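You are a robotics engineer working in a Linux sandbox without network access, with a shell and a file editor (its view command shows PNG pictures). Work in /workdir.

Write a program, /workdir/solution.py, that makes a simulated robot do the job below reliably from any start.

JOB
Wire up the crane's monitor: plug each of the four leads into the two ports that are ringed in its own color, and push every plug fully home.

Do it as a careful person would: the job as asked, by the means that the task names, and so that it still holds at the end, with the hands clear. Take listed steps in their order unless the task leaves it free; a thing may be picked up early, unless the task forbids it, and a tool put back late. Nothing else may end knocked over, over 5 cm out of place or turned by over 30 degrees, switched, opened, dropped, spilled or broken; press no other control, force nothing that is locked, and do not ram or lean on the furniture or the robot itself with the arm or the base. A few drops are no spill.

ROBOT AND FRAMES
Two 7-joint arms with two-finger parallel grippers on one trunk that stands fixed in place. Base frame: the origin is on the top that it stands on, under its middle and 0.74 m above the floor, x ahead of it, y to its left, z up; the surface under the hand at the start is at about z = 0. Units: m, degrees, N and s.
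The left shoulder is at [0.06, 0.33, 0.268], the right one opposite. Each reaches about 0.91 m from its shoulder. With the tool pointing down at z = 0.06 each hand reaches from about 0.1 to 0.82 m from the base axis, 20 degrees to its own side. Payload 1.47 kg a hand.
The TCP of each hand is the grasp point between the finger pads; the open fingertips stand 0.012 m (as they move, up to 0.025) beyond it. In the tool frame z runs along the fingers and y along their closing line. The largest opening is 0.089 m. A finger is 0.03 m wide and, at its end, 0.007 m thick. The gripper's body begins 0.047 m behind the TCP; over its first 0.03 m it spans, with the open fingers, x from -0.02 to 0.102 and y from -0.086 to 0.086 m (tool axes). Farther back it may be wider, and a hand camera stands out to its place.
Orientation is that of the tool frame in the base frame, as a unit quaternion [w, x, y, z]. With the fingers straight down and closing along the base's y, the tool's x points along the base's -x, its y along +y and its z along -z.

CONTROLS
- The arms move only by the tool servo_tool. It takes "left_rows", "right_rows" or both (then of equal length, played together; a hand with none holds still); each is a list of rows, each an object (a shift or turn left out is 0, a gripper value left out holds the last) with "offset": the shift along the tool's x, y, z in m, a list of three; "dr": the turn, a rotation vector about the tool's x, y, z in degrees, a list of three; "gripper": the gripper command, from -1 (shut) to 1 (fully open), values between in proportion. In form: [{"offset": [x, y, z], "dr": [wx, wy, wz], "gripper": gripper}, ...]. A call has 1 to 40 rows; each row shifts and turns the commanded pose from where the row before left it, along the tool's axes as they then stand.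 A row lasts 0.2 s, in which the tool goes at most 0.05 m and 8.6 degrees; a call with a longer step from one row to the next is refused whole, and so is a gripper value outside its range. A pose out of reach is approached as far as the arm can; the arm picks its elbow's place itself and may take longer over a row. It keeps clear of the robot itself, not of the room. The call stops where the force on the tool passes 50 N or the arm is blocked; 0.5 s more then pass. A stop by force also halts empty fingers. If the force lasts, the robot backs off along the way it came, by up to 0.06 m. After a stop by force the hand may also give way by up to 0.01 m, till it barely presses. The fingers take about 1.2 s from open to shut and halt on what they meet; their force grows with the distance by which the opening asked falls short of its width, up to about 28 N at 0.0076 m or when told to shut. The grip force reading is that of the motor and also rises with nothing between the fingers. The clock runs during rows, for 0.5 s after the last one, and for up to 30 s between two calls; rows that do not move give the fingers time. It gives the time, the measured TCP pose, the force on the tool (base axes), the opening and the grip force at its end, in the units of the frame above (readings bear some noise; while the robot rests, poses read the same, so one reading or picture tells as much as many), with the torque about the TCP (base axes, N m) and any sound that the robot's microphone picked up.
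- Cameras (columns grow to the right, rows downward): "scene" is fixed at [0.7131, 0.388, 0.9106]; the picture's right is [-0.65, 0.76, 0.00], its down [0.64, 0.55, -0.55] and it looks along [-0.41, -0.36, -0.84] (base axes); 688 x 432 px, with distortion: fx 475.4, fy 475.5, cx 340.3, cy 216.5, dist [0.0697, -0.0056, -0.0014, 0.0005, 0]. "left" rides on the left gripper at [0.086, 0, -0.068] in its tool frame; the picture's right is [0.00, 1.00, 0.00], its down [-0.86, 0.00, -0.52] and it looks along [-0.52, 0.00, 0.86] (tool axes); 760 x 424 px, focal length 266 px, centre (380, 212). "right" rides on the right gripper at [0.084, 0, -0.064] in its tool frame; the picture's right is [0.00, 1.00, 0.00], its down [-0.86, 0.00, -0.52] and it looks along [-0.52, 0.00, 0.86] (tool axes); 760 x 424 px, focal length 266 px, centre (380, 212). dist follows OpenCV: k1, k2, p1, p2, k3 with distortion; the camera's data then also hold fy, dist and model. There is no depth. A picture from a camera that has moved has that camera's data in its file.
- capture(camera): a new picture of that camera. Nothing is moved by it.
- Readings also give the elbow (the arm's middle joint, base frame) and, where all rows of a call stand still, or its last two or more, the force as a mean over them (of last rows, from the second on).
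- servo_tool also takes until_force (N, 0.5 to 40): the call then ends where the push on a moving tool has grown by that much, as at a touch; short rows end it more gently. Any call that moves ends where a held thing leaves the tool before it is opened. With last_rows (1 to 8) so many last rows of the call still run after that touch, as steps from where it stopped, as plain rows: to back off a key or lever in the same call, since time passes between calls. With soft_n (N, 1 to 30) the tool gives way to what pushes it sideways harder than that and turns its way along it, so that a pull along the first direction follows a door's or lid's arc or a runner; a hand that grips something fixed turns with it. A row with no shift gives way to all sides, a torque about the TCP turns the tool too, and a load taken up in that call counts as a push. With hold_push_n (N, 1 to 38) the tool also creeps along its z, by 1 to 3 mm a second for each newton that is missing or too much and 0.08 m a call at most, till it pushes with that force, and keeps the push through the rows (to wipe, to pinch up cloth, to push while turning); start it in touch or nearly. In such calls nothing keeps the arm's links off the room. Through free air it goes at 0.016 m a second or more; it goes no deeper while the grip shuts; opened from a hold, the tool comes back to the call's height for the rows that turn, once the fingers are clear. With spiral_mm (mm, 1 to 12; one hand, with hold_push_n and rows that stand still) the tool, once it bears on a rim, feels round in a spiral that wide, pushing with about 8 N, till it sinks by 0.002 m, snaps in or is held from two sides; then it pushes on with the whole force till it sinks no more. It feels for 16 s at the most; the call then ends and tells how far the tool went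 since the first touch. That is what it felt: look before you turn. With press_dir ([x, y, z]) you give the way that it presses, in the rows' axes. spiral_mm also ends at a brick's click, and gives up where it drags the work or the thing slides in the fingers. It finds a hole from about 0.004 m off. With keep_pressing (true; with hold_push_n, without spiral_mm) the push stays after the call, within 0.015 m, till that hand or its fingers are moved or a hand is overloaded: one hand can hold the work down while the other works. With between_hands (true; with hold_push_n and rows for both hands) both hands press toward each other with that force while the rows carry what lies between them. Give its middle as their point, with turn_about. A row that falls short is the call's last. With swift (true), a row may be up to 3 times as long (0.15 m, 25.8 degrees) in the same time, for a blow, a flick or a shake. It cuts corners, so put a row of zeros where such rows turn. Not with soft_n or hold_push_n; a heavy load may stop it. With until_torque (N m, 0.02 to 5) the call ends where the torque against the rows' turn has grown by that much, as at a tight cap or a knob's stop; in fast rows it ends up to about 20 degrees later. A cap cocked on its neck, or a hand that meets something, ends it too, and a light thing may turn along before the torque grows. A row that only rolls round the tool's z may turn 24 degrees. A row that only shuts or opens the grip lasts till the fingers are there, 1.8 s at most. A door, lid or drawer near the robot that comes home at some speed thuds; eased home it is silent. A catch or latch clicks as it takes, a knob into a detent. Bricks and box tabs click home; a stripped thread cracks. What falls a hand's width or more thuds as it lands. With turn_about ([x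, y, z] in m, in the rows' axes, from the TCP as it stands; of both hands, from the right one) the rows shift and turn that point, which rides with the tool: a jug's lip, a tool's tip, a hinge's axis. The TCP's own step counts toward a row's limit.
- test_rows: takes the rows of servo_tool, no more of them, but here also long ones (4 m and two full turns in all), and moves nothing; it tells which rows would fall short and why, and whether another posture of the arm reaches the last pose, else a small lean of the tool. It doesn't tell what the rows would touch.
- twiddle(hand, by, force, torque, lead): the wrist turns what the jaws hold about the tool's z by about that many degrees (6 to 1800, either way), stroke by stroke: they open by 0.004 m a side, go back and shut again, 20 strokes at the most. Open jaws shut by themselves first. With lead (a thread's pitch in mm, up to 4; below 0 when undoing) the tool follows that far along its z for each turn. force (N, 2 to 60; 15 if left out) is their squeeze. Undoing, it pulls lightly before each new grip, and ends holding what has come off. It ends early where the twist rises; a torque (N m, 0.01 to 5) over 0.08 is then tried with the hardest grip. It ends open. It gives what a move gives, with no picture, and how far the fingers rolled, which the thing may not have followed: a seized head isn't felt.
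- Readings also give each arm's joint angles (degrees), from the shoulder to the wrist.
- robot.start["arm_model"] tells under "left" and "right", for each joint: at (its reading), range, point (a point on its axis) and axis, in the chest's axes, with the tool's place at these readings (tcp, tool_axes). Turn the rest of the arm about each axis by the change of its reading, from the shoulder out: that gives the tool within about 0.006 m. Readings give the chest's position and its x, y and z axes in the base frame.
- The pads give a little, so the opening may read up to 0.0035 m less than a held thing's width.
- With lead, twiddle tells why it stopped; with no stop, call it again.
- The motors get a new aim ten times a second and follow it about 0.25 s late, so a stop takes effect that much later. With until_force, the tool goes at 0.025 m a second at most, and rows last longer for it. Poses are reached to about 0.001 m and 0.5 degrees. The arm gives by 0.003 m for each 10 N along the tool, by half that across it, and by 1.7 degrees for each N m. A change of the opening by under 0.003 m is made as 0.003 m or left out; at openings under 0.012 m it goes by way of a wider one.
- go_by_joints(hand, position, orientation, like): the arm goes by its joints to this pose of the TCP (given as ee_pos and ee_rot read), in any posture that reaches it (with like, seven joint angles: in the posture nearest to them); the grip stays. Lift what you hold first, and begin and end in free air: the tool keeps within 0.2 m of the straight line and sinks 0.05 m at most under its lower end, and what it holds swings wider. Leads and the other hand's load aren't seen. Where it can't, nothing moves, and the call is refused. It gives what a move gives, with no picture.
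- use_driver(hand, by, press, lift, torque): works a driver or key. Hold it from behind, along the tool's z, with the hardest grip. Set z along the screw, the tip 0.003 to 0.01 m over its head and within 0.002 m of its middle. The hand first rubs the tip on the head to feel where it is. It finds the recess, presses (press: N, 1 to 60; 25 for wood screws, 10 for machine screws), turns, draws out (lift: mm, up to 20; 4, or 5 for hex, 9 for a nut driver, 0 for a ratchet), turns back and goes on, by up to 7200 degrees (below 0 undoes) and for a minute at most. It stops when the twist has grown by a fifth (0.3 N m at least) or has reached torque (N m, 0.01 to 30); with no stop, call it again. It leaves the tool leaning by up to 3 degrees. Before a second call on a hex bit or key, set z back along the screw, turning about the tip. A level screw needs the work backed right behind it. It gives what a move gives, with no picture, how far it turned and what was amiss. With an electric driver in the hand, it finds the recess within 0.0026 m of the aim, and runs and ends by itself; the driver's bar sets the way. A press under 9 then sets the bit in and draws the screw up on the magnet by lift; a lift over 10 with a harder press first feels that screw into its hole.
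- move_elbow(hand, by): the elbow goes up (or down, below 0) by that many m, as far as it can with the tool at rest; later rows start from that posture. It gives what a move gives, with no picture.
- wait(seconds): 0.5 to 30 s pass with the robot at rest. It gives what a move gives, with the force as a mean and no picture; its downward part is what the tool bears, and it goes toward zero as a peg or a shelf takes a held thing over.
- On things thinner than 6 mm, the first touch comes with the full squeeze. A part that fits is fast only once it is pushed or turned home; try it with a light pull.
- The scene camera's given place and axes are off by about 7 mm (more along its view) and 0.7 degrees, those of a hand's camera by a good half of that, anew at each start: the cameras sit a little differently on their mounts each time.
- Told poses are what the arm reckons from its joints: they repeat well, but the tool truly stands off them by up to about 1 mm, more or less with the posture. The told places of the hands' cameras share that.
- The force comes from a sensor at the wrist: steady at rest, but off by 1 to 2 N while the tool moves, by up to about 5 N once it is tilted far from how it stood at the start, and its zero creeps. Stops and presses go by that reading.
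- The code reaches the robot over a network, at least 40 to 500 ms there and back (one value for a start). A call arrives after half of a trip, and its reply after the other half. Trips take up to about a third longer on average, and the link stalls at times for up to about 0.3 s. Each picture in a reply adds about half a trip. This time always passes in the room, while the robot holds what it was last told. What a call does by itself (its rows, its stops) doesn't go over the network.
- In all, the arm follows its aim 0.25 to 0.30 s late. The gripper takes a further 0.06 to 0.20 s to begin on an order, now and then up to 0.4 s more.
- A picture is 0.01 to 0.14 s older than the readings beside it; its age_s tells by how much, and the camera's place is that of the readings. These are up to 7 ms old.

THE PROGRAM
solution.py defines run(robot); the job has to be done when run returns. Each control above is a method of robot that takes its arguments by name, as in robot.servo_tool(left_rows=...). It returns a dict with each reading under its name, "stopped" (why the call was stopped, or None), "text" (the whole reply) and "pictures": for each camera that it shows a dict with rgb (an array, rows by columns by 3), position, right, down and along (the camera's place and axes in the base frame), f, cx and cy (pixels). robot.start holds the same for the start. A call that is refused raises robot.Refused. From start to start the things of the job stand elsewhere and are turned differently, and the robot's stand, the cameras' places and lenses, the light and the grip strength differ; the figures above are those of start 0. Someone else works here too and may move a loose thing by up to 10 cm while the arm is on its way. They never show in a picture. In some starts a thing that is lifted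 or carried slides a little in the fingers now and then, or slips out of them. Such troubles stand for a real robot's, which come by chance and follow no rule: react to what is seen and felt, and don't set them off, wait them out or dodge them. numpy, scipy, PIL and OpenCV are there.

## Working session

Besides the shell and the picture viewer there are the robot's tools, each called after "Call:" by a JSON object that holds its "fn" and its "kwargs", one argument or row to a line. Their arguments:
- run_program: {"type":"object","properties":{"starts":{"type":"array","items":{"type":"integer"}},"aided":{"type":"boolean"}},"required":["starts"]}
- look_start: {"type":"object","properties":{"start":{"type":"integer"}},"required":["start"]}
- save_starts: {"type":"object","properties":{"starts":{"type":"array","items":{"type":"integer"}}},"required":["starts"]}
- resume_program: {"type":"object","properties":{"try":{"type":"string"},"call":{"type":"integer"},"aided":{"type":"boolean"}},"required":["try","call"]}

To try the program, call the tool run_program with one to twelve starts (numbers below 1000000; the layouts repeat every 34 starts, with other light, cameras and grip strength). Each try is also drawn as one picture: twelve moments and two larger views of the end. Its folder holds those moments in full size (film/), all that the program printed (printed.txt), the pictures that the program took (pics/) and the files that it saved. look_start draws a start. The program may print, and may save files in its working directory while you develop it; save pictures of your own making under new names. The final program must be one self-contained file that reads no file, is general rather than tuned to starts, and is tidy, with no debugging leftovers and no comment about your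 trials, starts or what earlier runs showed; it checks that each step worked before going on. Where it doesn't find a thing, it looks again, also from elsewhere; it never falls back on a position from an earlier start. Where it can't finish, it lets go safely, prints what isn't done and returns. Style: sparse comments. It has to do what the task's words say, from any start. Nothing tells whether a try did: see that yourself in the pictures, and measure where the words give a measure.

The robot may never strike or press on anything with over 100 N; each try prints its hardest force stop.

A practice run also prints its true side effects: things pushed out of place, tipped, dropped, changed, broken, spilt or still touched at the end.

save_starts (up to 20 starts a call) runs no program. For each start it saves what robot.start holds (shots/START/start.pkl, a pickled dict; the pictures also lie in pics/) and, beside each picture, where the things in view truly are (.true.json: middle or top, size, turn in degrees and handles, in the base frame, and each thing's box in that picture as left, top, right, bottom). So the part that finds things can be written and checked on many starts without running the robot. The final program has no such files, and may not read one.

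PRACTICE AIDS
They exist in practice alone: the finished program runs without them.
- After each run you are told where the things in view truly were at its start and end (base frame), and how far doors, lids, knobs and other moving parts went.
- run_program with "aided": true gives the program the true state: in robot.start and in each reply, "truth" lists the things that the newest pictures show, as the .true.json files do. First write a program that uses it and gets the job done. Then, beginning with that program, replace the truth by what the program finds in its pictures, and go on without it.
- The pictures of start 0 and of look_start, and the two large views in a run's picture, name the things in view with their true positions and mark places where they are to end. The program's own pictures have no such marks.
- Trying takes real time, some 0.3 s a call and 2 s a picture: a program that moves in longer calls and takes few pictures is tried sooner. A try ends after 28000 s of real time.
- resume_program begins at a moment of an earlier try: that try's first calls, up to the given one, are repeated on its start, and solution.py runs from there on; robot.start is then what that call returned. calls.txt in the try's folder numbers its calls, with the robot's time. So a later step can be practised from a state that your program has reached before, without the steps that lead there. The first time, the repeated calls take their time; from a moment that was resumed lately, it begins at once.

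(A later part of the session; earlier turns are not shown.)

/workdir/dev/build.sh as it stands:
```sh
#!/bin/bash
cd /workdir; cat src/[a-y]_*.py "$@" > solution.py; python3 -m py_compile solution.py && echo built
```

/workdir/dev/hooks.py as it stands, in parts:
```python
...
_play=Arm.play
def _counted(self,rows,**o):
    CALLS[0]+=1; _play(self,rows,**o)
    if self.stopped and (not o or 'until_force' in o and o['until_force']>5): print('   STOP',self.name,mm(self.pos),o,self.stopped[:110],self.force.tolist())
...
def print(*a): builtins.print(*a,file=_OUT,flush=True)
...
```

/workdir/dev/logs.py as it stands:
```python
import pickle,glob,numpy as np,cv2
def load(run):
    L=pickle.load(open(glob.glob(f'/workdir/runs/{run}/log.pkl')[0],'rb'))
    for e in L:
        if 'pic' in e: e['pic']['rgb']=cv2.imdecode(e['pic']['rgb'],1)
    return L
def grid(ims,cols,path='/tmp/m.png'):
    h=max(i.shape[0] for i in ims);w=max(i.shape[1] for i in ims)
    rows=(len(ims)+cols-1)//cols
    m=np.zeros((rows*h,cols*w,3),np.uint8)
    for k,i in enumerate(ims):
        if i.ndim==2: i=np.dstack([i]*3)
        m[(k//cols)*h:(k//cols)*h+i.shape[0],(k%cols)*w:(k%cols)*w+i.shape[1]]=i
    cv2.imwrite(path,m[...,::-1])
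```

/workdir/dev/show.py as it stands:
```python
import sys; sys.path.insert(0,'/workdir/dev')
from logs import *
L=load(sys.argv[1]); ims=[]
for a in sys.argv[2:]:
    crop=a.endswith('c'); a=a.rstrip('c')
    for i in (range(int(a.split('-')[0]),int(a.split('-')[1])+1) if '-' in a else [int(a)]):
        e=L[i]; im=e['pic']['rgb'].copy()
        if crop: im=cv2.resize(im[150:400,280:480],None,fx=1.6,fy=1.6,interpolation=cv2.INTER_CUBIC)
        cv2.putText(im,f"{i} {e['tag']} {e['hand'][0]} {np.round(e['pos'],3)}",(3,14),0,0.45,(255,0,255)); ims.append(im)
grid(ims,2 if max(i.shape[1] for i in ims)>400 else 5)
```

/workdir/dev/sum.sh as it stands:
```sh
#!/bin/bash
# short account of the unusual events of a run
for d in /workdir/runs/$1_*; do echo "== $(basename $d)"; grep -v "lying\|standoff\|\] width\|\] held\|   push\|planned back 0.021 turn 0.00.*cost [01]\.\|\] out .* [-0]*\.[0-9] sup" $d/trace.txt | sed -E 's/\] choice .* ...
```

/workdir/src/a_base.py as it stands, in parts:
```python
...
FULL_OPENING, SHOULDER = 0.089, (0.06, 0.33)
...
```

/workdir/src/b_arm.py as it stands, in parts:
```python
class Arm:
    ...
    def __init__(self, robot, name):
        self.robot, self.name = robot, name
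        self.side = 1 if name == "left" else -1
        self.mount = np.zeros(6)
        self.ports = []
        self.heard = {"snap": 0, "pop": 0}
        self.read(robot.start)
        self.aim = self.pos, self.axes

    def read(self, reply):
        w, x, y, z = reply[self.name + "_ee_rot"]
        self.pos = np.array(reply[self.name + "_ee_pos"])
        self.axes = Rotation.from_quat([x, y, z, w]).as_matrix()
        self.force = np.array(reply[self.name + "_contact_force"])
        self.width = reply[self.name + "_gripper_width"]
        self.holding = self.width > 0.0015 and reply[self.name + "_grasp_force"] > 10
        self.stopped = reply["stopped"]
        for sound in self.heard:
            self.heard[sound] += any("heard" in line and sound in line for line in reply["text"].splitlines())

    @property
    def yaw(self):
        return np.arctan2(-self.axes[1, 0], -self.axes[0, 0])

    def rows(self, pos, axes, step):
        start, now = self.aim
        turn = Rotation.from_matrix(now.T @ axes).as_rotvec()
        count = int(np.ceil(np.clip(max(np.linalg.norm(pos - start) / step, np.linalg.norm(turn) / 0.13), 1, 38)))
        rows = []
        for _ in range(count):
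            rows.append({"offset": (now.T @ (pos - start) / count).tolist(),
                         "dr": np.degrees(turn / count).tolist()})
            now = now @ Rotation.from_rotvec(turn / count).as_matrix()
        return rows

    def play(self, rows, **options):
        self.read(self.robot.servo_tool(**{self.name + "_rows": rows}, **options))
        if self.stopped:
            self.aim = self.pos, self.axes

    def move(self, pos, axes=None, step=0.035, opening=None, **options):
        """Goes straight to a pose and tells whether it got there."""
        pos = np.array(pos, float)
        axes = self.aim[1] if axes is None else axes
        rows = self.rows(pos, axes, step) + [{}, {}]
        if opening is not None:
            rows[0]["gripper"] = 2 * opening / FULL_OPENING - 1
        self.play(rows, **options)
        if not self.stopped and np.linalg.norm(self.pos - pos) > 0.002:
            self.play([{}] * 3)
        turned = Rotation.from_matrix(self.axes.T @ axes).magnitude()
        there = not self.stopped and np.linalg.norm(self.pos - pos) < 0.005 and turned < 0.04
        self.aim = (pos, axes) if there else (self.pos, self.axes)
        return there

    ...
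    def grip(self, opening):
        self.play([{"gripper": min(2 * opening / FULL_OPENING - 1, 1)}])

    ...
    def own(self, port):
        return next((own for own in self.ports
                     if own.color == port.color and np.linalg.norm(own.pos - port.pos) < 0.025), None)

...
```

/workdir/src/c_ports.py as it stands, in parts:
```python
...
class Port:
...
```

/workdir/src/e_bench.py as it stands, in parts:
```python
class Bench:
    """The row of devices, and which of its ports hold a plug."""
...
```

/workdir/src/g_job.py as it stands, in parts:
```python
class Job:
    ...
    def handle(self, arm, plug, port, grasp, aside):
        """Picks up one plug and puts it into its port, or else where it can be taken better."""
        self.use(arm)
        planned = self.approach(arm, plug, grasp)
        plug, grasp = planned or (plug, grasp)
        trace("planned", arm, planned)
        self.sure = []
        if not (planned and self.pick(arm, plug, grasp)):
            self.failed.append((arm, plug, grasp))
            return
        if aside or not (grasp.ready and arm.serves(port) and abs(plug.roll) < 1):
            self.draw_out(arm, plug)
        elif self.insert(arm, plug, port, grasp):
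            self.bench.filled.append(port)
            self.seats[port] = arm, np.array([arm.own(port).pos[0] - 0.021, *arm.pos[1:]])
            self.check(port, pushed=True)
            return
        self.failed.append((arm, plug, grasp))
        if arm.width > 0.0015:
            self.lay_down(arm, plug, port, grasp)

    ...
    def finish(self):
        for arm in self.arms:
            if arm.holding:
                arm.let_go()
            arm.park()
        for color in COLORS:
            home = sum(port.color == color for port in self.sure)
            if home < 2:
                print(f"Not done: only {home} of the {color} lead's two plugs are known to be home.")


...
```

```bash
cd /workdir; python3 - <<'E'
def sub(p,pairs):
    s=open(p).read()
    for a,b in pairs:
        assert s.count(a)==1,(p,a,s.count(a))
        s=s.replace(a,b)
    open(p,'w').write(s)
sub('/workdir/src/b_arm.py',[
('''        self.holding = self.width > 0.0015 and reply[self.name + "_grasp_force"] > 10
''',''),
('''        self.heard = {''','''        self.shut = False
        self.heard = {'''),
('''    def rows(self, pos''','''    @property
    def holding(self):
        return self.shut and self.width > 0.0015

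    def rows(self, pos'''),
('''    def play(self, rows, **options):
        self.read(self.robot.servo_tool(**{self.name + "_rows": rows}, **options))
''','''    def play(self, rows, opening=None, **options):
        if opening is not None:
            rows[0]["gripper"] = min(2 * opening / FULL_OPENING - 1, 1)
            self.shut = opening == 0
        self.read(self.robot.servo_tool(**{self.name + "_rows": rows}, **options))
'''),
('''step=0.035, opening=None, **options):''','''step=0.035, **options):'''),
('''        rows = self.rows(pos, axes, step) + [{}, {}]
        if opening is not None:
            rows[0]["gripper"] = 2 * opening / FULL_OPENING - 1
        self.play(rows, **options)
''','''        self.play(self.rows(pos, axes, step) + [{}, {}], **options)
'''),
('''        self.play([{"gripper": min(2 * opening / FULL_OPENING - 1, 1)}])''','''        self.play([{}], opening)'''),
])
sub('/workdir/src/g_job.py',[('        if arm.width > 0.0015:\n            self.lay_down','        if arm.holding:\n            self.lay_down')])
sub('/workdir/dev/hooks.py',[('''def _counted(self,rows,**o):
    CALLS[0]+=1; _play(self,rows,**o)''','''def _counted(self,rows,opening=None,**o):
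    CALLS[0]+=1; _play(self,rows,opening,**o)''')])
E
cat > dev/mkresume.py <<'E'
"""usage: mkresume.py RUN LOGINDEX -> /tmp/resume.py (append to the build)"""
import sys,pickle,numpy as np
L=pickle.load(open(f'/workdir/runs/{sys.argv[1]}/log.pkl','rb')); i=int(sys.argv[2])
M={e['hand']:(e['mount'].tolist(),[(c,p.tolist(),float(y)) for c,p,y in e['ports']]) for e in L if e['tag']=='mount'}
F=[(c,p.tolist()) for c,p,y in L[i]['filled']]
open('/tmp/resume.py','w').write(f'''
def _fp(self):
    M={M!r}
    for arm in self.arms:
        arm.mount=np.array(M[arm.name][0]); arm.ports=[Port(c,np.array(p),y) for c,p,y in M[arm.name][1]]
    left,right=self.arms
    self.bench=Bench(left.ports+[p for p in right.ports if not left.own(p)])
    for c,p in {F!r}:
        port=min(self.bench.ports,key=lambda q:np.linalg.norm(q.pos-p)); self.bench.filled.append(port)
        arm=self.arms[int(port.pos[1]<0.03)]
        self.seats[port]=arm,arm.own(port).pos+[-0.021,0,0.0195]
Job.find_ports=_fp
''')
print('resume at call',L[i]['call']+i+1)
E
python3 dev/mkresume.py 011_start3 199; dev/build.sh dev/hooks.py /tmp/resume.py
```

```text
resume at call 728
built
```

Call:
{"fn": "resume_program", "kwargs": {
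  "try": "011_start3",
  "call": 728,
  "aided": true
}}

```text
start 3: the program ran to its end; ended at 1534 s after 182 calls; force stops 0; side effects: none; picture: runs/012_start3/film.png
truly, at the start (base frame, m): yellow lead middle [0.289, 0.291, 0.003]; yellow plug middle [0.385, 0.354, 0.006], turned -77.0 degrees; yellow plug middle [0.402, 0.275, 0.006], turned -78.0 degrees; red lead middle [0.293, 0.07, 0.005]; red plug middle [0.422, 0.147, 0.006], turned -97.0 degrees; red plug middle [0.395, -0.082, 0.006], turned -97.0 degrees; blue lead middle [0.246, -0.167, 0.004]; blue plug middle [0.306, -0.066, 0.006], turned -54.0 degrees; blue plug middle [0.362, -0.137, 0.006], turned -55.0 degrees; green lead middle [0.246, -0.216, 0.003]; green plug middle [0.359, -0.185, 0.007], turned -94.0 degrees; green plug middle [0.349, -0.265, 0.006], turned -96.0 degrees
truly, at the end (base frame, m): yellow lead middle [0.331, 0.221, 0.03]; yellow plug middle [0.435, 0.165, 0.045], turned 90.0 degrees; yellow plug middle [0.435, 0.28, 0.045], turned 90.0 degrees; red lead middle [0.346, 0.174, 0.018]; red plug middle [0.435, 0.35, 0.045], turned -91.0 degrees; red plug middle [0.435, -0.015, 0.045], turned -90.0 degrees; blue lead middle [0.335, 0.01, 0.019]; blue plug middle [0.434, 0.105, 0.044], turned -90.0 degrees; blue plug middle [0.434, -0.075, 0.045], turned -90.0 degrees; green lead middle [0.335, -0.215, 0.023]; green plug middle [0.437, -0.135, 0.045], turned -90.0 degrees; green plug middle [0.437, -0.275, 0.045], turned -90.0 degrees
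FILLED 8 sure 8 failed 2 calls 144 pics 40
```

```bash
cd /workdir; cut -c1-190 runs/012_start3/trace.txt; dev/build.sh dev/hooks.py
```

```text
[12/10] choice b(0.44,-0.19,-66) -> r blue -0.19 port -0.074
[14/11] planned NONE
[26/21] choice b(0.43,-0.19,-51?) -> r blue -0.19 port -0.074
[27/22] planned back 0.089 turn 0.00 open 0.032 cost 17.7
[32/22] width 2.9 table -6.3
[33/22] lay ([264.6, -75.1, 0.0], np.float64(0.0)) at [347.8, -115.1, 64.9]
[44/26] choice b(0.34,-0.08,-17) -> r blue -0.08 port -0.074
[46/27] planned back 0.021 turn 0.00 open 0.041 cost 0.0
[48/28] lying [336.4, -80.4] yaw -17.6 sup 1.00 err [-2.0, -1.3, -0.1] 0.4 tilt 90
[52/28] width 21.1 table 0.5
[52/29] held [21.4, -1.8, -19.2] sup 0.80 true [23.7, 0.3, -19.2] tilt 91
[56/30] held [21.2, -1.0, -19.2] sup 0.78 true [23.2, -0.2, -18.7] tilt 90
[57/30] standoff port [448.4, -76.3, 45.0] -0.0 lag [0.9, 0.1]
    push -9.2/1 -9.2/7 -9.1/12(-1,4) -8.9/14 yz [ 0.9 -1.2]
[63/30] spiral [-1.3, -0.3, 1.8] False stopped in row 3 (right hand): it sank and bears again, or is held from two sides; the commanded pose is now the measured one
    push -1.1/9* 0.1/12 0.2/20(-3,5) yz [-0.3 -0.1]
[69/31] out blue 0.7 sup 0.83 true [449.5, -75.0, 45.0] 0.0 tilt 90
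[69/31] choice 
    push -0.4/5 -0.4/14(-1,8) -0.2/15(0,4) -0.1/18(0,6) yz [ 0.5 -0.1]
[79/32] out green 0.9 sup 0.83 true [450.0, -275.0, 45.0] 0.0 tilt 91
    push -0.7/6 -0.5/14(-0,8) -0.4/14 -0.3/17 yz [0.5 0.4]
[89/33] out green 0.6 sup 0.87 true [450.0, -135.0, 45.0] 0.0 tilt 91
    push -1.3/8 -1.2/11 -0.9/18(-3,6) yz [ 0.7 -0.4]
[98/34] out red 0.1 sup 0.78 true [450.0, -15.0, 45.0] 0.0 tilt 91
    push -1.8/9(0,5) -1.1/12(1,7) -0.8/16(1,5) -0.7/16 -0.6/18 yz [-0.2 -0.6]
[111/35] out blue 1.0 sup 0.80 true [449.5, 105.0, 44.0] 0.0 tilt 92
    push -2.1/9(1,5) -2.0/16(2,7) -1.9/14 -1.9/17 -1.8/20(-0,4) yz [ 0.1 -1.4]
[123/36] out yellow 0.5 sup 0.84 true [420.0, 165.0, 45.0] 180.0 tilt 91
    push -1.1/8(1,6) -0.9/13(1,7) -0.8/14 -0.7/18(1,5) yz [ 0.3 -0.8]
[133/37] out yellow 0.6 sup 0.87 true [420.0, 280.0, 45.0] 180.0 tilt 91
    push -1.5/9(1,6) -1.3/12(1,6) -1.0/19(1,7) yz [ 0.5 -0.5]
[142/38] out red -0.1 sup 0.84 true [450.0, 349.7, 45.0] -1.0 tilt 91
built
```

Call:
{"fn": "run_program", "kwargs": {
  "starts": [3,7,10,11,12,13,14,15],
  "aided": true
}}

```text
start 3: the program ran to its end; ended at 839 s after 492 calls; force stops 0; side effects: none; picture: runs/013_start3/film.png
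truly, at the start (base frame, m): yellow lead middle [0.289, 0.291, 0.003]; yellow plug middle [0.385, 0.354, 0.006], turned -77.0 degrees; yellow plug middle [0.402, 0.275, 0.006], turned -78.0 degrees; red lead middle [0.293, 0.07, 0.005]; red plug middle [0.422, 0.147, 0.006], turned -97.0 degrees; red plug middle [0.395, -0.082, 0.006], turned -97.0 degrees; blue lead middle [0.246, -0.167, 0.004]; blue plug middle [0.306, -0.066, 0.006], turned -54.0 degrees; blue plug middle [0.362, -0.137, 0.006], turned -55.0 degrees; green lead middle [0.246, -0.216, 0.003]; green plug middle [0.359, -0.185, 0.007], turned -94.0 degrees; green plug middle [0.349, -0.265, 0.006], turned -96.0 degrees
truly, at the end (base frame, m): yellow lead middle [0.332, 0.222, 0.022]; yellow plug middle [0.435, 0.28, 0.045], turned -90.0 degrees; yellow plug middle [0.435, 0.165, 0.045], turned -90.0 degrees; red lead middle [0.343, 0.175, 0.026]; red plug middle [0.435, 0.35, 0.045], turned -91.0 degrees; red plug middle [0.435, -0.015, 0.045], turned -90.0 degrees; blue lead middle [0.333, 0.016, 0.023]; blue plug middle [0.435, 0.105, 0.045], turned -90.0 degrees; blue plug middle [0.434, -0.075, 0.045], turned -90.0 degrees; green lead middle [0.334, -0.209, 0.023]; green plug middle [0.437, -0.135, 0.045], turned -90.0 degrees; green plug middle [0.437, -0.275, 0.045], turned -90.0 degrees
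FILLED 8 sure 8 failed 2 calls 379 pics 115

start 7: the program ran to its end; ended at 892 s after 530 calls; force stops 0; side effects: none; picture: runs/013_start7/film.png
truly, at the start (base frame, m): yellow lead middle [0.3, 0.196, 0.003]; yellow plug middle [0.387, 0.269, 0.006], turned -71.0 degrees; yellow plug middle [0.414, 0.193, 0.006], turned -71.0 degrees; red lead middle [0.259, 0.047, 0.003]; red plug middle [0.294, 0.205, 0.006], turned -54.0 degrees; red plug middle [0.43, 0.02, 0.006], turned -54.0 degrees; blue lead middle [0.249, -0.092, 0.003]; blue plug middle [0.362, -0.053, 0.006], turned -93.0 degrees; blue plug middle [0.357, -0.143, 0.006], turned -93.0 degrees; green lead middle [0.224, -0.325, 0.003]; green plug middle [0.312, -0.249, 0.006], turned -69.0 degrees; green plug middle [0.34, -0.324, 0.006], turned -69.0 degrees
truly, at the end (base frame, m): yellow lead middle [0.332, 0.223, 0.021]; yellow plug middle [0.435, 0.28, 0.044], turned -90.0 degrees; yellow plug middle [0.435, 0.165, 0.045], turned -90.0 degrees; red lead middle [0.341, 0.171, 0.026]; red plug middle [0.435, 0.35, 0.044], turned -90.0 degrees; red plug middle [0.435, -0.015, 0.045], turned -90.0 degrees; blue lead middle [0.333, 0.015, 0.022]; blue plug middle [0.435, 0.105, 0.045], turned -90.0 degrees; blue plug middle [0.434, -0.075, 0.045], turned -90.0 degrees; green lead middle [0.333, -0.205, 0.022]; green plug middle [0.437, -0.135, 0.044], turned -90.0 degrees; green plug middle [0.437, -0.275, 0.045], turned -89.0 degrees
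FILLED 8 sure 8 failed 0 calls 425 pics 107

start 10: the program ran to its end; ended at 765 s after 474 calls; force stops 0; side effects: none; picture: runs/013_start10/film.png
truly, at the start (base frame, m): yellow lead middle [0.275, 0.298, 0.003]; yellow plug middle [0.359, 0.375, 0.006], turned -68.0 degrees; yellow plug middle [0.389, 0.301, 0.006], turned -68.0 degrees; red lead middle [0.194, 0.054, 0.003]; red plug middle [0.253, 0.21, 0.006], turned -63.0 degrees; red plug middle [0.354, 0.005, 0.006], turned -64.0 degrees; blue lead middle [0.295, -0.09, 0.004]; blue plug middle [0.408, -0.074, 0.006], turned -105.0 degrees; blue plug middle [0.396, -0.154, 0.006], turned -100.0 degrees; green lead middle [0.241, -0.189, 0.003]; green plug middle [0.353, -0.22, 0.006], turned -126.0 degrees; green plug middle [0.306, -0.285, 0.006], turned -126.0 degrees
truly, at the end (base frame, m): yellow lead middle [0.393, 0.282, 0.056]; yellow plug middle [0.435, 0.28, 0.045], turned -90.0 degrees; yellow plug middle [0.435, 0.165, 0.045], turned -90.0 degrees; red lead middle [0.343, 0.166, 0.024]; red plug middle [0.435, 0.35, 0.045], turned -90.0 degrees; red plug middle [0.435, -0.015, 0.045], turned -90.0 degrees; blue lead middle [0.333, 0.014, 0.022]; blue plug middle [0.435, 0.105, 0.045], turned -90.0 degrees; blue plug middle [0.434, -0.075, 0.045], turned -90.0 degrees; green lead middle [0.334, -0.205, 0.023]; green plug middle [0.437, -0.135, 0.045], turned -90.0 degrees; green plug middle [0.437, -0.275, 0.045], turned -90.0 degrees
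FILLED 8 sure 8 failed 0 calls 371 pics 105

start 11: the program ran to its end; ended at 758 s after 456 calls; force stops 0; side effects: none; picture: runs/013_start11/film.png
truly, at the start (base frame, m): yellow lead middle [0.307, 0.201, 0.003]; yellow plug middle [0.4, 0.267, 0.006], turned -75.0 degrees; yellow plug middle [0.421, 0.19, 0.006], turned -75.0 degrees; red lead middle [0.254, 0.027, 0.002]; red plug middle [0.354, 0.149, 0.006], turned -79.0 degrees; red plug middle [0.397, -0.077, 0.006], turned -79.0 degrees; blue lead middle [0.254, -0.203, 0.003]; blue plug middle [0.32, -0.104, 0.006], turned -56.0 degrees; blue plug middle [0.37, -0.179, 0.006], turned -56.0 degrees; green lead middle [0.319, -0.36, 0.003]; green plug middle [0.419, -0.301, 0.006], turned -79.0 degrees; green plug middle [0.434, -0.379, 0.006], turned -79.0 degrees
truly, at the end (base frame, m): yellow lead middle [0.333, 0.226, 0.021]; yellow plug middle [0.435, 0.28, 0.045], turned -91.0 degrees; yellow plug middle [0.435, 0.165, 0.045], turned -90.0 degrees; red lead middle [0.343, 0.171, 0.027]; red plug middle [0.435, 0.35, 0.044], turned -91.0 degrees; red plug middle [0.435, -0.015, 0.045], turned -90.0 degrees; blue lead middle [0.333, 0.015, 0.023]; blue plug middle [0.435, 0.105, 0.045], turned -90.0 degrees; blue plug middle [0.434, -0.075, 0.045], turned -90.0 degrees; green lead middle [0.334, -0.205, 0.023]; green plug middle [0.437, -0.135, 0.045], turned -90.0 degrees; green plug middle [0.437, -0.275, 0.045], turned -90.0 degrees
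FILLED 8 sure 8 failed 0 calls 355 pics 103

start 12: the program ran to its end; ended at 1242 s after 739 calls; force stops 1, the hardest at 86 N; side effects: none; picture: runs/013_start12/film.png
truly, at the start (base frame, m): yellow lead middle [0.297, 0.347, 0.003]; yellow plug middle [0.405, 0.382, 0.006], turned -92.0 degrees; yellow plug middle [0.402, 0.303, 0.006], turned -92.0 degrees; red lead middle [0.221, 0.12, 0.003]; red plug middle [0.376, 0.185, 0.006], turned -111.0 degrees; red plug middle [0.295, -0.031, 0.007], turned -111.0 degrees; blue lead middle [0.275, -0.058, 0.003]; blue plug middle [0.393, -0.069, 0.006], turned -117.0 degrees; blue plug middle [0.352, -0.149, 0.006], turned -117.0 degrees; green lead middle [0.285, -0.277, 0.003]; green plug middle [0.382, -0.214, 0.006], turned -77.0 degrees; green plug middle [0.4, -0.292, 0.006], turned -77.0 degrees
truly, at the end (base frame, m): yellow lead middle [0.333, 0.216, 0.022]; yellow plug middle [0.435, 0.28, 0.045], turned -91.0 degrees; yellow plug middle [0.435, 0.165, 0.045], turned -90.0 degrees; red lead middle [0.343, 0.163, 0.029]; red plug middle [0.434, 0.35, 0.044], turned -91.0 degrees; red plug middle [0.435, -0.015, 0.045], turned -90.0 degrees; blue lead middle [0.336, 0.021, 0.029]; blue plug middle [0.434, 0.105, 0.045], turned -90.0 degrees; blue plug middle [0.434, -0.075, 0.045], turned -90.0 degrees; green lead middle [0.334, -0.206, 0.023]; green plug middle [0.437, -0.135, 0.045], turned -90.0 degrees; green plug middle [0.437, -0.275, 0.045], turned -90.0 degrees
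FILLED 8 sure 8 failed 6 calls 585 pics 156

start 13: the program ran to its end; ended at 950 s after 557 calls; force stops 0; side effects: none; picture: runs/013_start13/film.png
truly, at the start (base frame, m): yellow lead middle [0.214, 0.481, 0.003]; yellow plug middle [0.328, 0.476, 0.006], turned -113.0 degrees; yellow plug middle [0.297, 0.402, 0.006], turned -113.0 degrees; red lead middle [0.2, 0.132, 0.003]; red plug middle [0.331, 0.247, 0.006], turned -90.0 degrees; red plug middle [0.314, 0.01, 0.006], turned -93.0 degrees; blue lead middle [0.293, -0.008, 0.003]; blue plug middle [0.39, 0.057, 0.006], turned -79.0 degrees; blue plug middle [0.413, -0.03, 0.006], turned -81.0 degrees; green lead middle [0.277, -0.166, 0.003]; green plug middle [0.393, -0.161, 0.006], turned -108.0 degrees; green plug middle [0.368, -0.237, 0.006], turned -108.0 degrees
truly, at the end (base frame, m): yellow lead middle [0.334, 0.317, 0.023]; yellow plug middle [0.435, 0.38, 0.045], turned -91.0 degrees; yellow plug middle [0.435, 0.265, 0.045], turned -90.0 degrees; red lead middle [0.344, 0.266, 0.023]; red plug middle [0.435, 0.45, 0.045], turned -91.0 degrees; red plug middle [0.435, 0.085, 0.045], turned -90.0 degrees; blue lead middle [0.333, 0.116, 0.022]; blue plug middle [0.434, 0.205, 0.045], turned -90.0 degrees; blue plug middle [0.434, 0.025, 0.045], turned -90.0 degrees; green lead middle [0.334, -0.105, 0.023]; green plug middle [0.437, -0.035, 0.045], turned -90.0 degrees; green plug middle [0.437, -0.175, 0.045], turned -90.0 degrees
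FILLED 8 sure 8 failed 4 calls 433 pics 126

start 14: the program ran to its end; ended at 787 s after 467 calls; force stops 0; side effects: none; picture: runs/013_start14/film.png
truly, at the start (base frame, m): yellow lead middle [0.3, 0.335, 0.003]; yellow plug middle [0.412, 0.358, 0.006], turned -99.0 degrees; yellow plug middle [0.399, 0.279, 0.006], turned -99.0 degrees; red lead middle [0.243, 0.136, 0.002]; red plug middle [0.376, 0.237, 0.006], turned -96.0 degrees; red plug middle [0.352, 0.008, 0.006], turned -96.0 degrees; blue lead middle [0.279, -0.115, 0.003]; blue plug middle [0.382, -0.059, 0.006], turned -81.0 degrees; blue plug middle [0.396, -0.148, 0.006], turned -85.0 degrees; green lead middle [0.299, -0.229, 0.003]; green plug middle [0.413, -0.257, 0.006], turned -125.0 degrees; green plug middle [0.366, -0.322, 0.006], turned -125.0 degrees
truly, at the end (base frame, m): yellow lead middle [0.332, 0.222, 0.023]; yellow plug middle [0.435, 0.28, 0.045], turned -91.0 degrees; yellow plug middle [0.435, 0.165, 0.045], turned -90.0 degrees; red lead middle [0.344, 0.168, 0.021]; red plug middle [0.435, 0.35, 0.044], turned -91.0 degrees; red plug middle [0.435, -0.015, 0.045], turned -90.0 degrees; blue lead middle [0.333, 0.015, 0.022]; blue plug middle [0.434, 0.105, 0.045], turned -90.0 degrees; blue plug middle [0.434, -0.075, 0.045], turned -90.0 degrees; green lead middle [0.334, -0.205, 0.023]; green plug middle [0.437, -0.135, 0.045], turned -90.0 degrees; green plug middle [0.437, -0.275, 0.045], turned -90.0 degrees
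FILLED 8 sure 8 failed 0 calls 366 pics 103

start 15: the program ran to its end; ended at 1020 s after 578 calls; force stops 0; side effects: none; picture: runs/013_start15/film.png
truly, at the start (base frame, m): yellow lead middle [0.198, 0.18, 0.004]; yellow plug middle [0.285, 0.258, 0.007], turned -68.0 degrees; yellow plug middle [0.31, 0.178, 0.006], turned -68.0 degrees; red lead middle [0.234, 0.138, 0.002]; red plug middle [0.391, 0.198, 0.006], turned -113.0 degrees; red plug middle [0.302, -0.015, 0.006], turned -111.0 degrees; blue lead middle [0.3, -0.128, 0.003]; blue plug middle [0.399, -0.063, 0.006], turned -79.0 degrees; blue plug middle [0.416, -0.151, 0.006], turned -79.0 degrees; green lead middle [0.216, -0.203, 0.003]; green plug middle [0.295, -0.119, 0.007], turned -62.0 degrees; green plug middle [0.332, -0.189, 0.006], turned -63.0 degrees
truly, at the end (base frame, m): yellow lead middle [0.333, 0.218, 0.023]; yellow plug middle [0.435, 0.28, 0.045], turned -91.0 degrees; yellow plug middle [0.435, 0.165, 0.045], turned -91.0 degrees; red lead middle [0.346, 0.167, 0.016]; red plug middle [0.435, 0.35, 0.045], turned -90.0 degrees; red plug middle [0.435, -0.015, 0.045], turned -90.0 degrees; blue lead middle [0.333, 0.015, 0.022]; blue plug middle [0.435, 0.105, 0.045], turned -90.0 degrees; blue plug middle [0.434, -0.075, 0.045], turned -90.0 degrees; green lead middle [0.334, -0.208, 0.023]; green plug middle [0.437, -0.135, 0.045], turned -90.0 degrees; green plug middle [0.437, -0.275, 0.044], turned -90.0 degrees
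FILLED 8 sure 8 failed 4 calls 453 pics 127
```

```bash
cd /workdir; dev/sum.sh 013 210; grep -n -B8 -A6 "STOP.*force on the tool passed\|STOP.*50" runs/013_start12/trace.txt | cut -c1-260
```

```text
== 013_start10
[53/31] out yellow 1.4 sup 0.89 true [450.0, 165.0, 45.0] 0.0 tilt 90
[92/45] planned back 0.0235 turn 0.00 open 0.041 cost 0.5
[147/58] out green 1.0 sup 0.83 true [450.0, -135.0, 45.0] 0.0 tilt 90
[185/72] planned back 0.021 turn 0.00 open 0.032 cost 7.6
[214/81] planned back 0.0235 turn -0.17 open 0.037 cost 1.5
[235/85] out red 8.1 sup 0.66 true [450.0, 350.0, 45.0] 0.0 tilt 91
[249/86] out red 3.2 sup 0.89 true [450.0, 350.0, 44.0] 0.0 tilt 93
[263/87] out red 2.9 sup 0.78 true [450.0, 350.0, 44.0] 0.0 tilt 92
[270/92] planned back 0.021 turn 0.00 open 0.032 cost 11.6
[294/96] choice 
[303/97] out green 1.2 sup 0.88 true [450.0, -135.0, 45.0] 0.0 tilt 90
[337/100] out blue 1.1 sup 0.86 true [450.5, 105.0, 45.0] 0.0 tilt 90
[359/102] out yellow 1.1 sup 0.86 true [450.0, 280.0, 45.0] 0.0 tilt 91
== 013_start11
[51/31] out yellow 1.2 sup 0.81 true [450.0, 279.7, 45.0] -1.0 tilt 90
[185/72] planned back 0.021 turn 0.00 open 0.041 cost 6.1
[211/76] out blue 1.2 sup 0.98 true [449.5, -75.0, 45.0] 0.0 tilt 90
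[249/90] planned back 0.026 turn 0.35 open 0.034 cost 7.6
[272/94] choice 
[292/96] out blue 1.0 sup 0.94 true [449.5, -75.0, 45.0] 0.0 tilt 90
[316/98] out blue 1.4 sup 0.86 true [450.5, 105.0, 45.0] 0.0 tilt 90
[352/101] out red 1.4 sup 0.89 true [450.0, 349.7, 44.0] -1.0 tilt 92
== 013_start12
[64/35] -> l red 0.18 port 0.350 ASIDE
[74/37] lay ([331.2, 228.5, 0.0], np.float64(0.0)) at [369.1, 188.5, 39.8]
[146/59] -> l yellow 0.38 port 0.280 ASIDE
[148/60] planned back 0.021 turn -0.35 open 0.042 cost 12.6
[155/61] lay ([331.2, 408.5, 0.0], np.float64(0.0)) at [399.7, 368.5, 39.2]
[199/75] planned back 0.021 turn 0.00 open 0.041 cost 3.1
[260/93] planned back 0.021 turn 0.00 open 0.032 cost 11.1
[283/97] out yellow 1.4 sup 0.84 true [450.0, 280.0, 45.0] 0.0 tilt 90
[290/102] planned back 0.021 turn 0.00 open 0.032 cost 9.6
   STOP right [289.4, -13.8, 32.1] {} stopped in row 1 (right hand): the force on the tool passed its limit at 86 N (the readings are from after the [0.0, 0.0, 0.1]
[305/108] planned back 0.021 turn 0.00 open 0.032 cost 9.6
   STOP right [298.6, -31.5, 107.6] {'until_force': 8} stopped in row 4 (right hand): the force on the tool changed by as much as was asked; the commanded pose now l [4.2, -0.7, -2.1]
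[313/110] snag None at [298.6, -31.5, 107.6]
[313/110] lay ([331.2, 8.5, 0.0], np.float64(0.0)) at [298.6, -31.5, 107.6]
[325/115] planned back 0.10300000000000001 turn 0.00 open 0.032 cost 20.9
[331/115] lay ([249.2, 37.6, 0.0], np.float64(0.0)) at [315.2, 97.6, 37.2]
    ['heard: pop']
[347/116] out green 1.6 sup 0.86 true [450.0, -275.0, 45.0] 0.0 tilt 91
[358/117] out green 1.4 sup 0.90 true [450.0, -135.0, 45.0] 0.0 tilt 90
[370/118] out blue 1.2 sup 0.98 true [449.5, -75.0, 45.0] 0.0 tilt 89
[376/118] state empty at [430.0, 105.5, 63.5]
[406/121] out red 1.9 sup 0.83 true [450.0, 350.0, 44.0] 0.0 tilt 92
[419/122] out red 1.2 sup 0.86 true [450.0, 350.0, 44.0] 0.0 tilt 92
[452/131] out blue 1.2 sup 0.89 true [449.5, 105.0, 45.0] 0.0 tilt 90
[459/136] planned back 0.021 turn 0.00 open 0.024 cost 8.0
[466/138] lay ([331.2, 23.9, 0.0], np.float64(0.0)) at [305.5, 23.9, 43.7]
[503/147] choice 
[547/151] out blue 1.1 sup 0.89 true [449.5, 105.0, 45.0] 0.0 tilt 91
[559/152] out yellow 1.4 sup 0.83 true [450.0, 165.0, 45.0] 0.0 tilt 90
[570/153] out yellow 1.7 sup 0.83 true [450.0, 279.7, 45.0] -1.0 tilt 90
[582/154] out red 1.7 sup 0.88 true [449.0, 349.7, 44.0] -1.0 tilt 93
== 013_start13
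[29/26] -> l red 0.25 port 0.450 ASIDE
[37/28] lay ([330.8, 327.9, 0.0], np.float64(0.0)) at [324.6, 247.9, 39.7]
[114/51] planned back 0.032 turn 0.35 open 0.052 cost 12.1
[121/52] lay ([319.8, 29.7, 0.0], np.float64(0.0)) at [404.4, -10.3, 37.5]
[193/70] out yellow 1.1 sup 0.89 true [450.0, 265.0, 45.0] 0.0 tilt 90
[202/75] planned back 0.021 turn 0.00 open 0.032 cost 2.0
[261/88] out green 1.7 sup 0.81 true [450.0, -174.8, 45.0] 1.0 tilt 90
[269/92] -> l yellow 0.48 port 0.380 ASIDE
[270/93] planned back 0.021 turn 0.00 open 0.032 cost 10.6
[277/94] lay ([280.8, 481.9, 0.0], np.float64(0.0)) at [335.6, 461.9, 40.0]
[311/103] out red 1.5 sup 0.83 true [450.0, 449.7, 45.0] -1.0 tilt 90
[319/108] planned back 0.061 turn 0.00 open 0.032 cost 14.1
[325/108] lay ([290.8, 503.4, 0.0], np.float64(0.0)) at [260.5, 443.4, 39.2]
[338/113] planned back 0.021 turn 0.00 open 0.032 cost 3.1
[358/117] choice 
[395/120] out blue 1.2 sup 0.98 true [449.5, 25.0, 45.0] 0.0 tilt 90
[405/121] out red 1.3 sup 0.92 true [450.0, 85.0, 45.0] 0.0 tilt 89
[414/122] out blue 1.7 sup 0.97 true [449.5, 205.0, 45.0] 0.0 tilt 90
[423/123] out yellow 1.1 sup 0.95 true [450.0, 265.0, 45.0] 0.0 tilt 90
[431/124] out red 1.8 sup 0.83 true [450.0, 449.7, 45.0] -1.0 tilt 90
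== 013_start14
[61/36] planned back 0.0235 turn -0.17 open 0.029 cost 1.9
[83/40] out yellow 1.1 sup 0.90 true [450.0, 279.7, 45.0] -1.0 tilt 90
[112/49] out red 1.3 sup 0.91 true [450.0, 349.7, 45.0] -1.0 tilt 90
[149/58] out blue 1.0 sup 0.82 true [449.5, 105.0, 45.0] 0.0 tilt 91
[159/63] planned back 0.0235 turn 0.17 open 0.046 cost 1.5
[224/81] planned back 0.021 turn 0.35 open 0.042 cost 2.1
[275/93] spiral [-0.1, -0.5, 0.8] False None
[283/94] choice 
   SHORT left [430.0, 106.3, 110.0] [-0.4, 3.7, -4.5] 0 [70.2, 4.5, -39.3, 134.9, 3.5, 42.0, -151.8] []
[335/98] out yellow 1.2 sup 0.86 true [450.0, 165.0, 45.0] 0.0 tilt 91
[355/100] out red 1.1 sup 0.91 true [450.0, 349.7, 44.0] -1.0 tilt 92
[355/100] choice 
== 013_start15
[83/40] out green 2.3 sup 0.81 true [450.0, -275.0, 45.0] 0.0 tilt 90
[96/41] out green 2.0 sup 0.86 true [450.0, -275.0, 44.0] 0.0 tilt 92
[105/46] planned back 0.0235 turn 0.35 open 0.052 cost 4.0
[128/50] out blue 1.2 sup 0.82 true [449.5, -75.0, 45.0] 0.0 tilt 90
[194/73] planned back 0.021 turn 0.00 open 0.024 cost 4.1
[207/79] planned back 0.021 turn 0.00 open 0.024 cost 11.1
   STOP left [312.3, -3.2, 36.5] {'until_force': 6} stopped in row 3 (left hand): the force on the tool changed by as much as was asked; the commanded pose now li [0.2, 0.3, 1.2]
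[220/85] planned back 0.061 turn 0.00 open 0.032 cost 14.1
[228/85] lay ([292.2, -130.4, 0.0], np.float64(0.0)) at [285.5, -70.4, 39.8]
[265/94] out green 1.0 sup 0.73 true [450.0, -135.0, 45.0] 0.0 tilt 90
[273/99] planned back 0.0235 turn 0.00 open 0.024 cost 5.0
[296/103] out red 1.4 sup 0.78 true [450.0, -15.0, 45.0] 0.0 tilt 91
[306/108] planned back 0.061 turn 0.00 open 0.032 cost 14.1
[314/108] lay ([217.2, 347.0, 0.0], np.float64(0.0)) at [288.0, 227.0, 40.2]
   SHORT left [217.2, 347.0, 110.0] [16.3, -28.0, -0.4] 15 [34.5, -75.0, -40.2, 178.9, -40.0, 75.9, -130.9] []
   SHORT left [233.5, 319.0, 22.0] [0.3, -0.1, 10.6] 15 [47.7, -104.0, -90.4, 181.2, -90.0, 104.1, -115.8] []
[331/113] planned back 0.021 turn 0.00 open 0.032 cost 2.1
[353/117] choice 
[365/118] out green 1.9 sup 0.78 true [450.0, -275.0, 45.0] 0.0 tilt 91
[379/119] out green 1.5 sup 0.83 true [450.0, -275.0, 44.0] 0.0 tilt 92
[406/121] out blue 1.3 sup 0.77 true [449.5, -75.0, 45.0] 0.0 tilt 90
[420/122] out red 1.5 sup 0.71 true [450.0, -15.0, 45.0] 0.0 tilt 91
== 013_start3
[59/35] -> l yellow 0.36 port 0.280 ASIDE
[67/37] lay ([307.4, 393.4, 0.0], np.float64(0.0)) at [378.5, 353.4, 39.0]
[199/78] planned back 0.021 turn 0.00 open 0.032 cost 11.6
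[231/87] planned back 0.005 turn 0.17 open 0.046 cost 13.0
[241/88] lay ([348.4, -65.7, 0.0], np.float64(0.0)) at [400.4, -125.7, 41.5]
    ['heard: thud']
[254/93] planned back 0.0235 turn 0.35 open 0.042 cost 2.6
[307/106] choice 
[338/109] out red 1.4 sup 0.76 true [450.0, -15.0, 45.0] 0.0 tilt 90
== 013_start7
[56/31] out yellow 1.0 sup 0.86 true [450.0, 280.0, 45.0] 0.0 tilt 90
[117/49] out yellow 1.9 sup 0.89 true [450.0, 165.0, 45.0] 0.0 tilt 91
[130/50] out yellow 2.2 sup 0.87 true [450.0, 165.0, 44.0] 0.0 tilt 92
[162/59] out blue 1.4 sup 0.68 true [450.5, 105.0, 45.0] 0.0 tilt 90
[173/64] planned back 0.0235 turn 0.00 open 0.024 cost 0.9
[209/73] planned back 0.021 turn 0.00 open 0.041 cost 5.1
[231/77] out blue 1.0 sup 0.91 true [449.5, -75.0, 45.0] 0.0 tilt 90
[275/91] planned back 0.021 turn 0.00 open 0.032 cost 8.6
[299/95] out green 1.3 sup 0.87 true [450.0, -274.8, 45.0] 1.0 tilt 90
[299/95] choice 
[309/96] out green 2.0 sup 0.83 true [450.0, -135.0, 45.0] 0.0 tilt 90
[322/97] out green 1.4 sup 0.89 true [450.0, -135.0, 44.0] 0.0 tilt 92
[334/98] out blue 1.3 sup 0.85 true [449.5, -75.0, 45.0] 0.0 tilt 90
[344/99] out red 1.4 sup 0.86 true [450.0, -15.0, 45.0] 0.0 tilt 90
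[355/100] out blue 1.6 sup 0.78 true [450.5, 105.0, 45.0] 0.0 tilt 90
[379/102] out yellow 1.8 sup 0.80 true [450.0, 280.0, 45.0] 0.0 tilt 91
[393/103] out yellow 1.3 sup 0.83 true [450.0, 280.0, 44.0] 0.0 tilt 93
[407/104] out red 2.4 sup 0.77 true [450.0, 350.0, 44.0] 0.0 tilt 93
[421/105] out red 2.5 sup 0.87 true [450.0, 350.0, 44.0] 0.0 tilt 94
69-[266/95] held [21.7, 0.8, -20.0] sup 0.80 true [21.7, -0.5, -20.0] tilt 90
70-[270/96] held [22.9, 0.4, -20.0] sup 0.39 true [21.8, -0.7, -20.1] tilt 90
71-[271/96] standoff port [450.1, 280.2, 45.4] -0.6 lag [0.2, -0.2]
72-    push -9.0/0 -7.3/5 -6.2/7 -4.4/10(1,5) -4.1/11 -3.9/12 -3.9/12 -3.4/14 0.8/11* 1.2/19(0,5) yz [ 1.1 -0.2]
73-[283/97] out yellow 1.4 sup 0.84 true [450.0, 280.0, 45.0] 0.0 tilt 90
74-[289/101] choice r(0.30,-0.04,-65) -> r red -0.04 port -0.015
75-[290/102] planned back 0.021 turn 0.00 open 0.032 cost 9.6
76-[292/103] lying [301.9, -34.9] yaw -64.3 sup 0.70 err [-1.6, -2.1, -0.1] -0.3 tilt 89
77:   STOP right [289.4, -13.8, 32.1] {} stopped in row 1 (right hand): the force on the tool passed its limit at 86 N (the readings are from after the [0.0, 0.0, 0.1]
78-[296/103] width 18.8 table 0.4
79-[303/107] choice r(0.30,-0.05,-72) -> r red -0.05 port -0.015
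80-[305/108] planned back 0.021 turn 0.00 open 0.032 cost 9.6
81-[307/109] lying [300.7, -49.0] yaw -73.9 sup 0.68 err [-0.1, -2.8, -1.0] -0.9 tilt 87
82-[311/109] width 11.6 table 0.4
83-[311/110] held [20.9, -2.8, -20.1] sup 0.56 true [22.5, -0.2, -19.9] tilt 89
```

```bash
cd /workdir; python3 dev/show.py 013_start12 101 102 104 108 109 114; grep -n -B6 -A3 "passed its limit" runs/008_start1/trace.txt | cut -c1-240
```

```text
grep: runs/008_start1/trace.txt: No such file or directory
```

View /tmp/m.png

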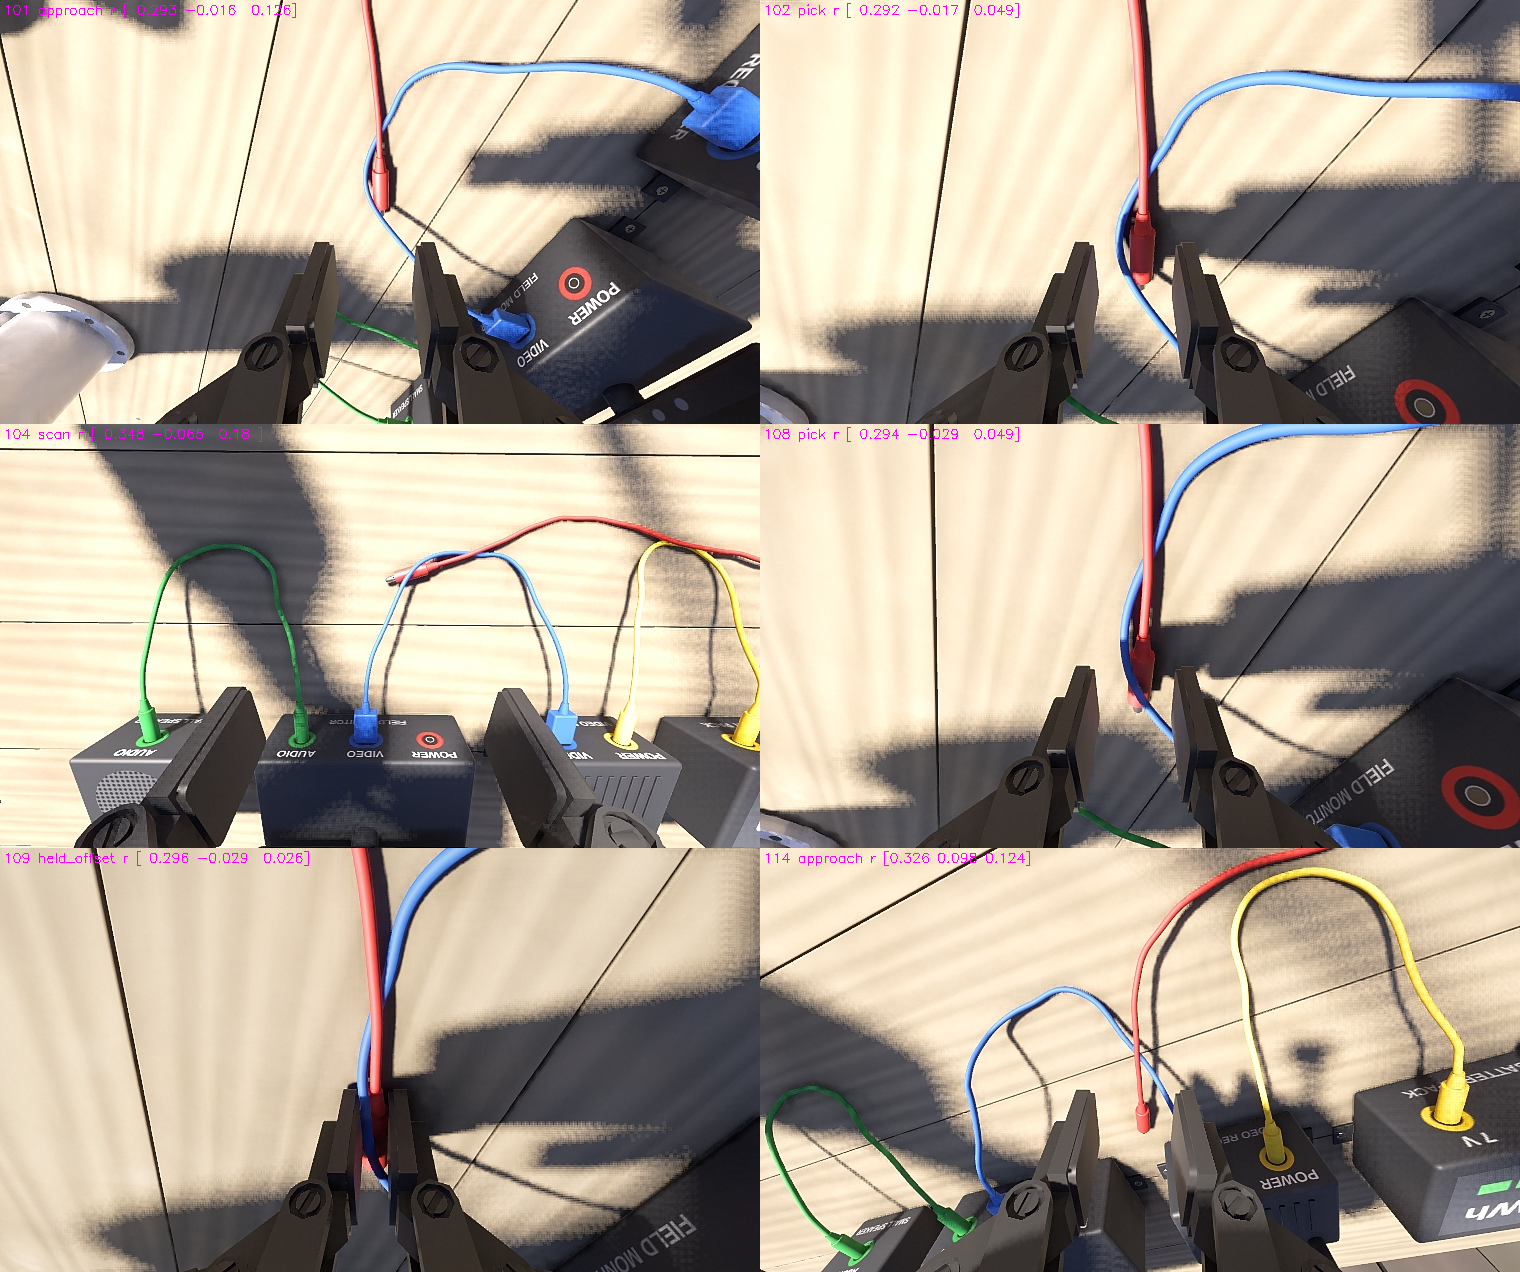

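```bash
cd /workdir; grep -l "passed its limit\|passed" runs/*/trace.txt runs/*/printed.txt; grep -n -B8 -A4 "passed" runs/008_start1/printed.txt | cut -c1-260; grep -n -i "limit\|stop" runs/008_start1/calls.txt runs/013_start12/calls.txt | head; sed -n 394,402p runs/013_start12/calls.txt; grep -h "\] width" runs/01[0-3]*/trace.txt | awk '{print $5}' | sort -n | awk '{printf "%s ",$1}' | fold -w 200 | head -20
```

```text
runs/013_start12/trace.txt
394 671.3 s servo_tool
395 671.4 s capture
396 673.2 s servo_tool
397 675.7 s servo_tool
398 676.9 s servo_tool
399 678.8 s servo_tool
400 679.8 s servo_tool
401 681.5 s servo_tool
402 684.3 s servo_tool
-6.3 -0.8 -0.6 -0.5 -0.5 -0.5 -0.3 -0.2 -0.2 -0.2 -0.1 -0.1 -0.1 -0.1 -0.1 -0.1 0.0 0.0 0.0 0.0 0.0 0.0 0.0 0.0 0.1 0.1 0.1 0.1 0.1 0.1 0.1 0.1 0.1 0.1 0.1 0.1 0.1 0.1 0.1 0.1 0.1 0.1 0.1 0.2 0.2 0.2 
0.2 0.2 0.2 0.2 0.2 0.2 0.2 0.2 0.2 0.2 0.2 0.2 0.2 0.2 0.2 0.2 0.2 0.2 0.2 0.2 0.2 0.2 0.2 0.2 0.2 0.2 0.2 0.2 0.2 0.2 0.2 0.3 0.3 0.3 0.3 0.3 0.3 0.3 0.3 0.3 0.3 0.3 0.3 0.3 0.3 0.3 0.3 0.3 0.3 0.3 
0.3 0.3 0.3 0.3 0.3 0.3 0.3 0.3 0.3 0.3 0.3 0.3 0.3 0.3 0.3 0.4 0.4 0.4 0.4 0.4 0.4 0.4 0.4 0.4 0.4 0.4 0.4 0.4 0.4 0.4 0.4 0.4 0.4 0.4 0.4 0.4 0.4 0.4 0.4 0.4 0.4 0.4 0.4 0.4 0.4 0.4 0.4 0.4 0.4 0.5 
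0.5 0.5 0.5 0.5 0.5 0.5 0.5 0.5 0.5 0.5 0.5 0.5 0.5 0.5 0.5 0.5 0.5 0.5 0.5 0.5 0.5 0.5 0.5 0.5 0.5 0.5 0.5 0.5 0.5 0.6 0.6 0.6 0.6 0.6 0.6 0.6 0.6 0.6 0.7 0.7 0.7 0.7 0.7 0.7 0.7 0.7 0.7 0.8 0.8 0.8 
0.8 0.8 0.8 0.8 0.9 0.9 0.9 0.9 0.9 1.0 1.0 1.0 1.1 1.1 1.1 1.1 1.1 2.5 3.3 3.7 3.7 4.2 4.3 4.5 6.0 
```

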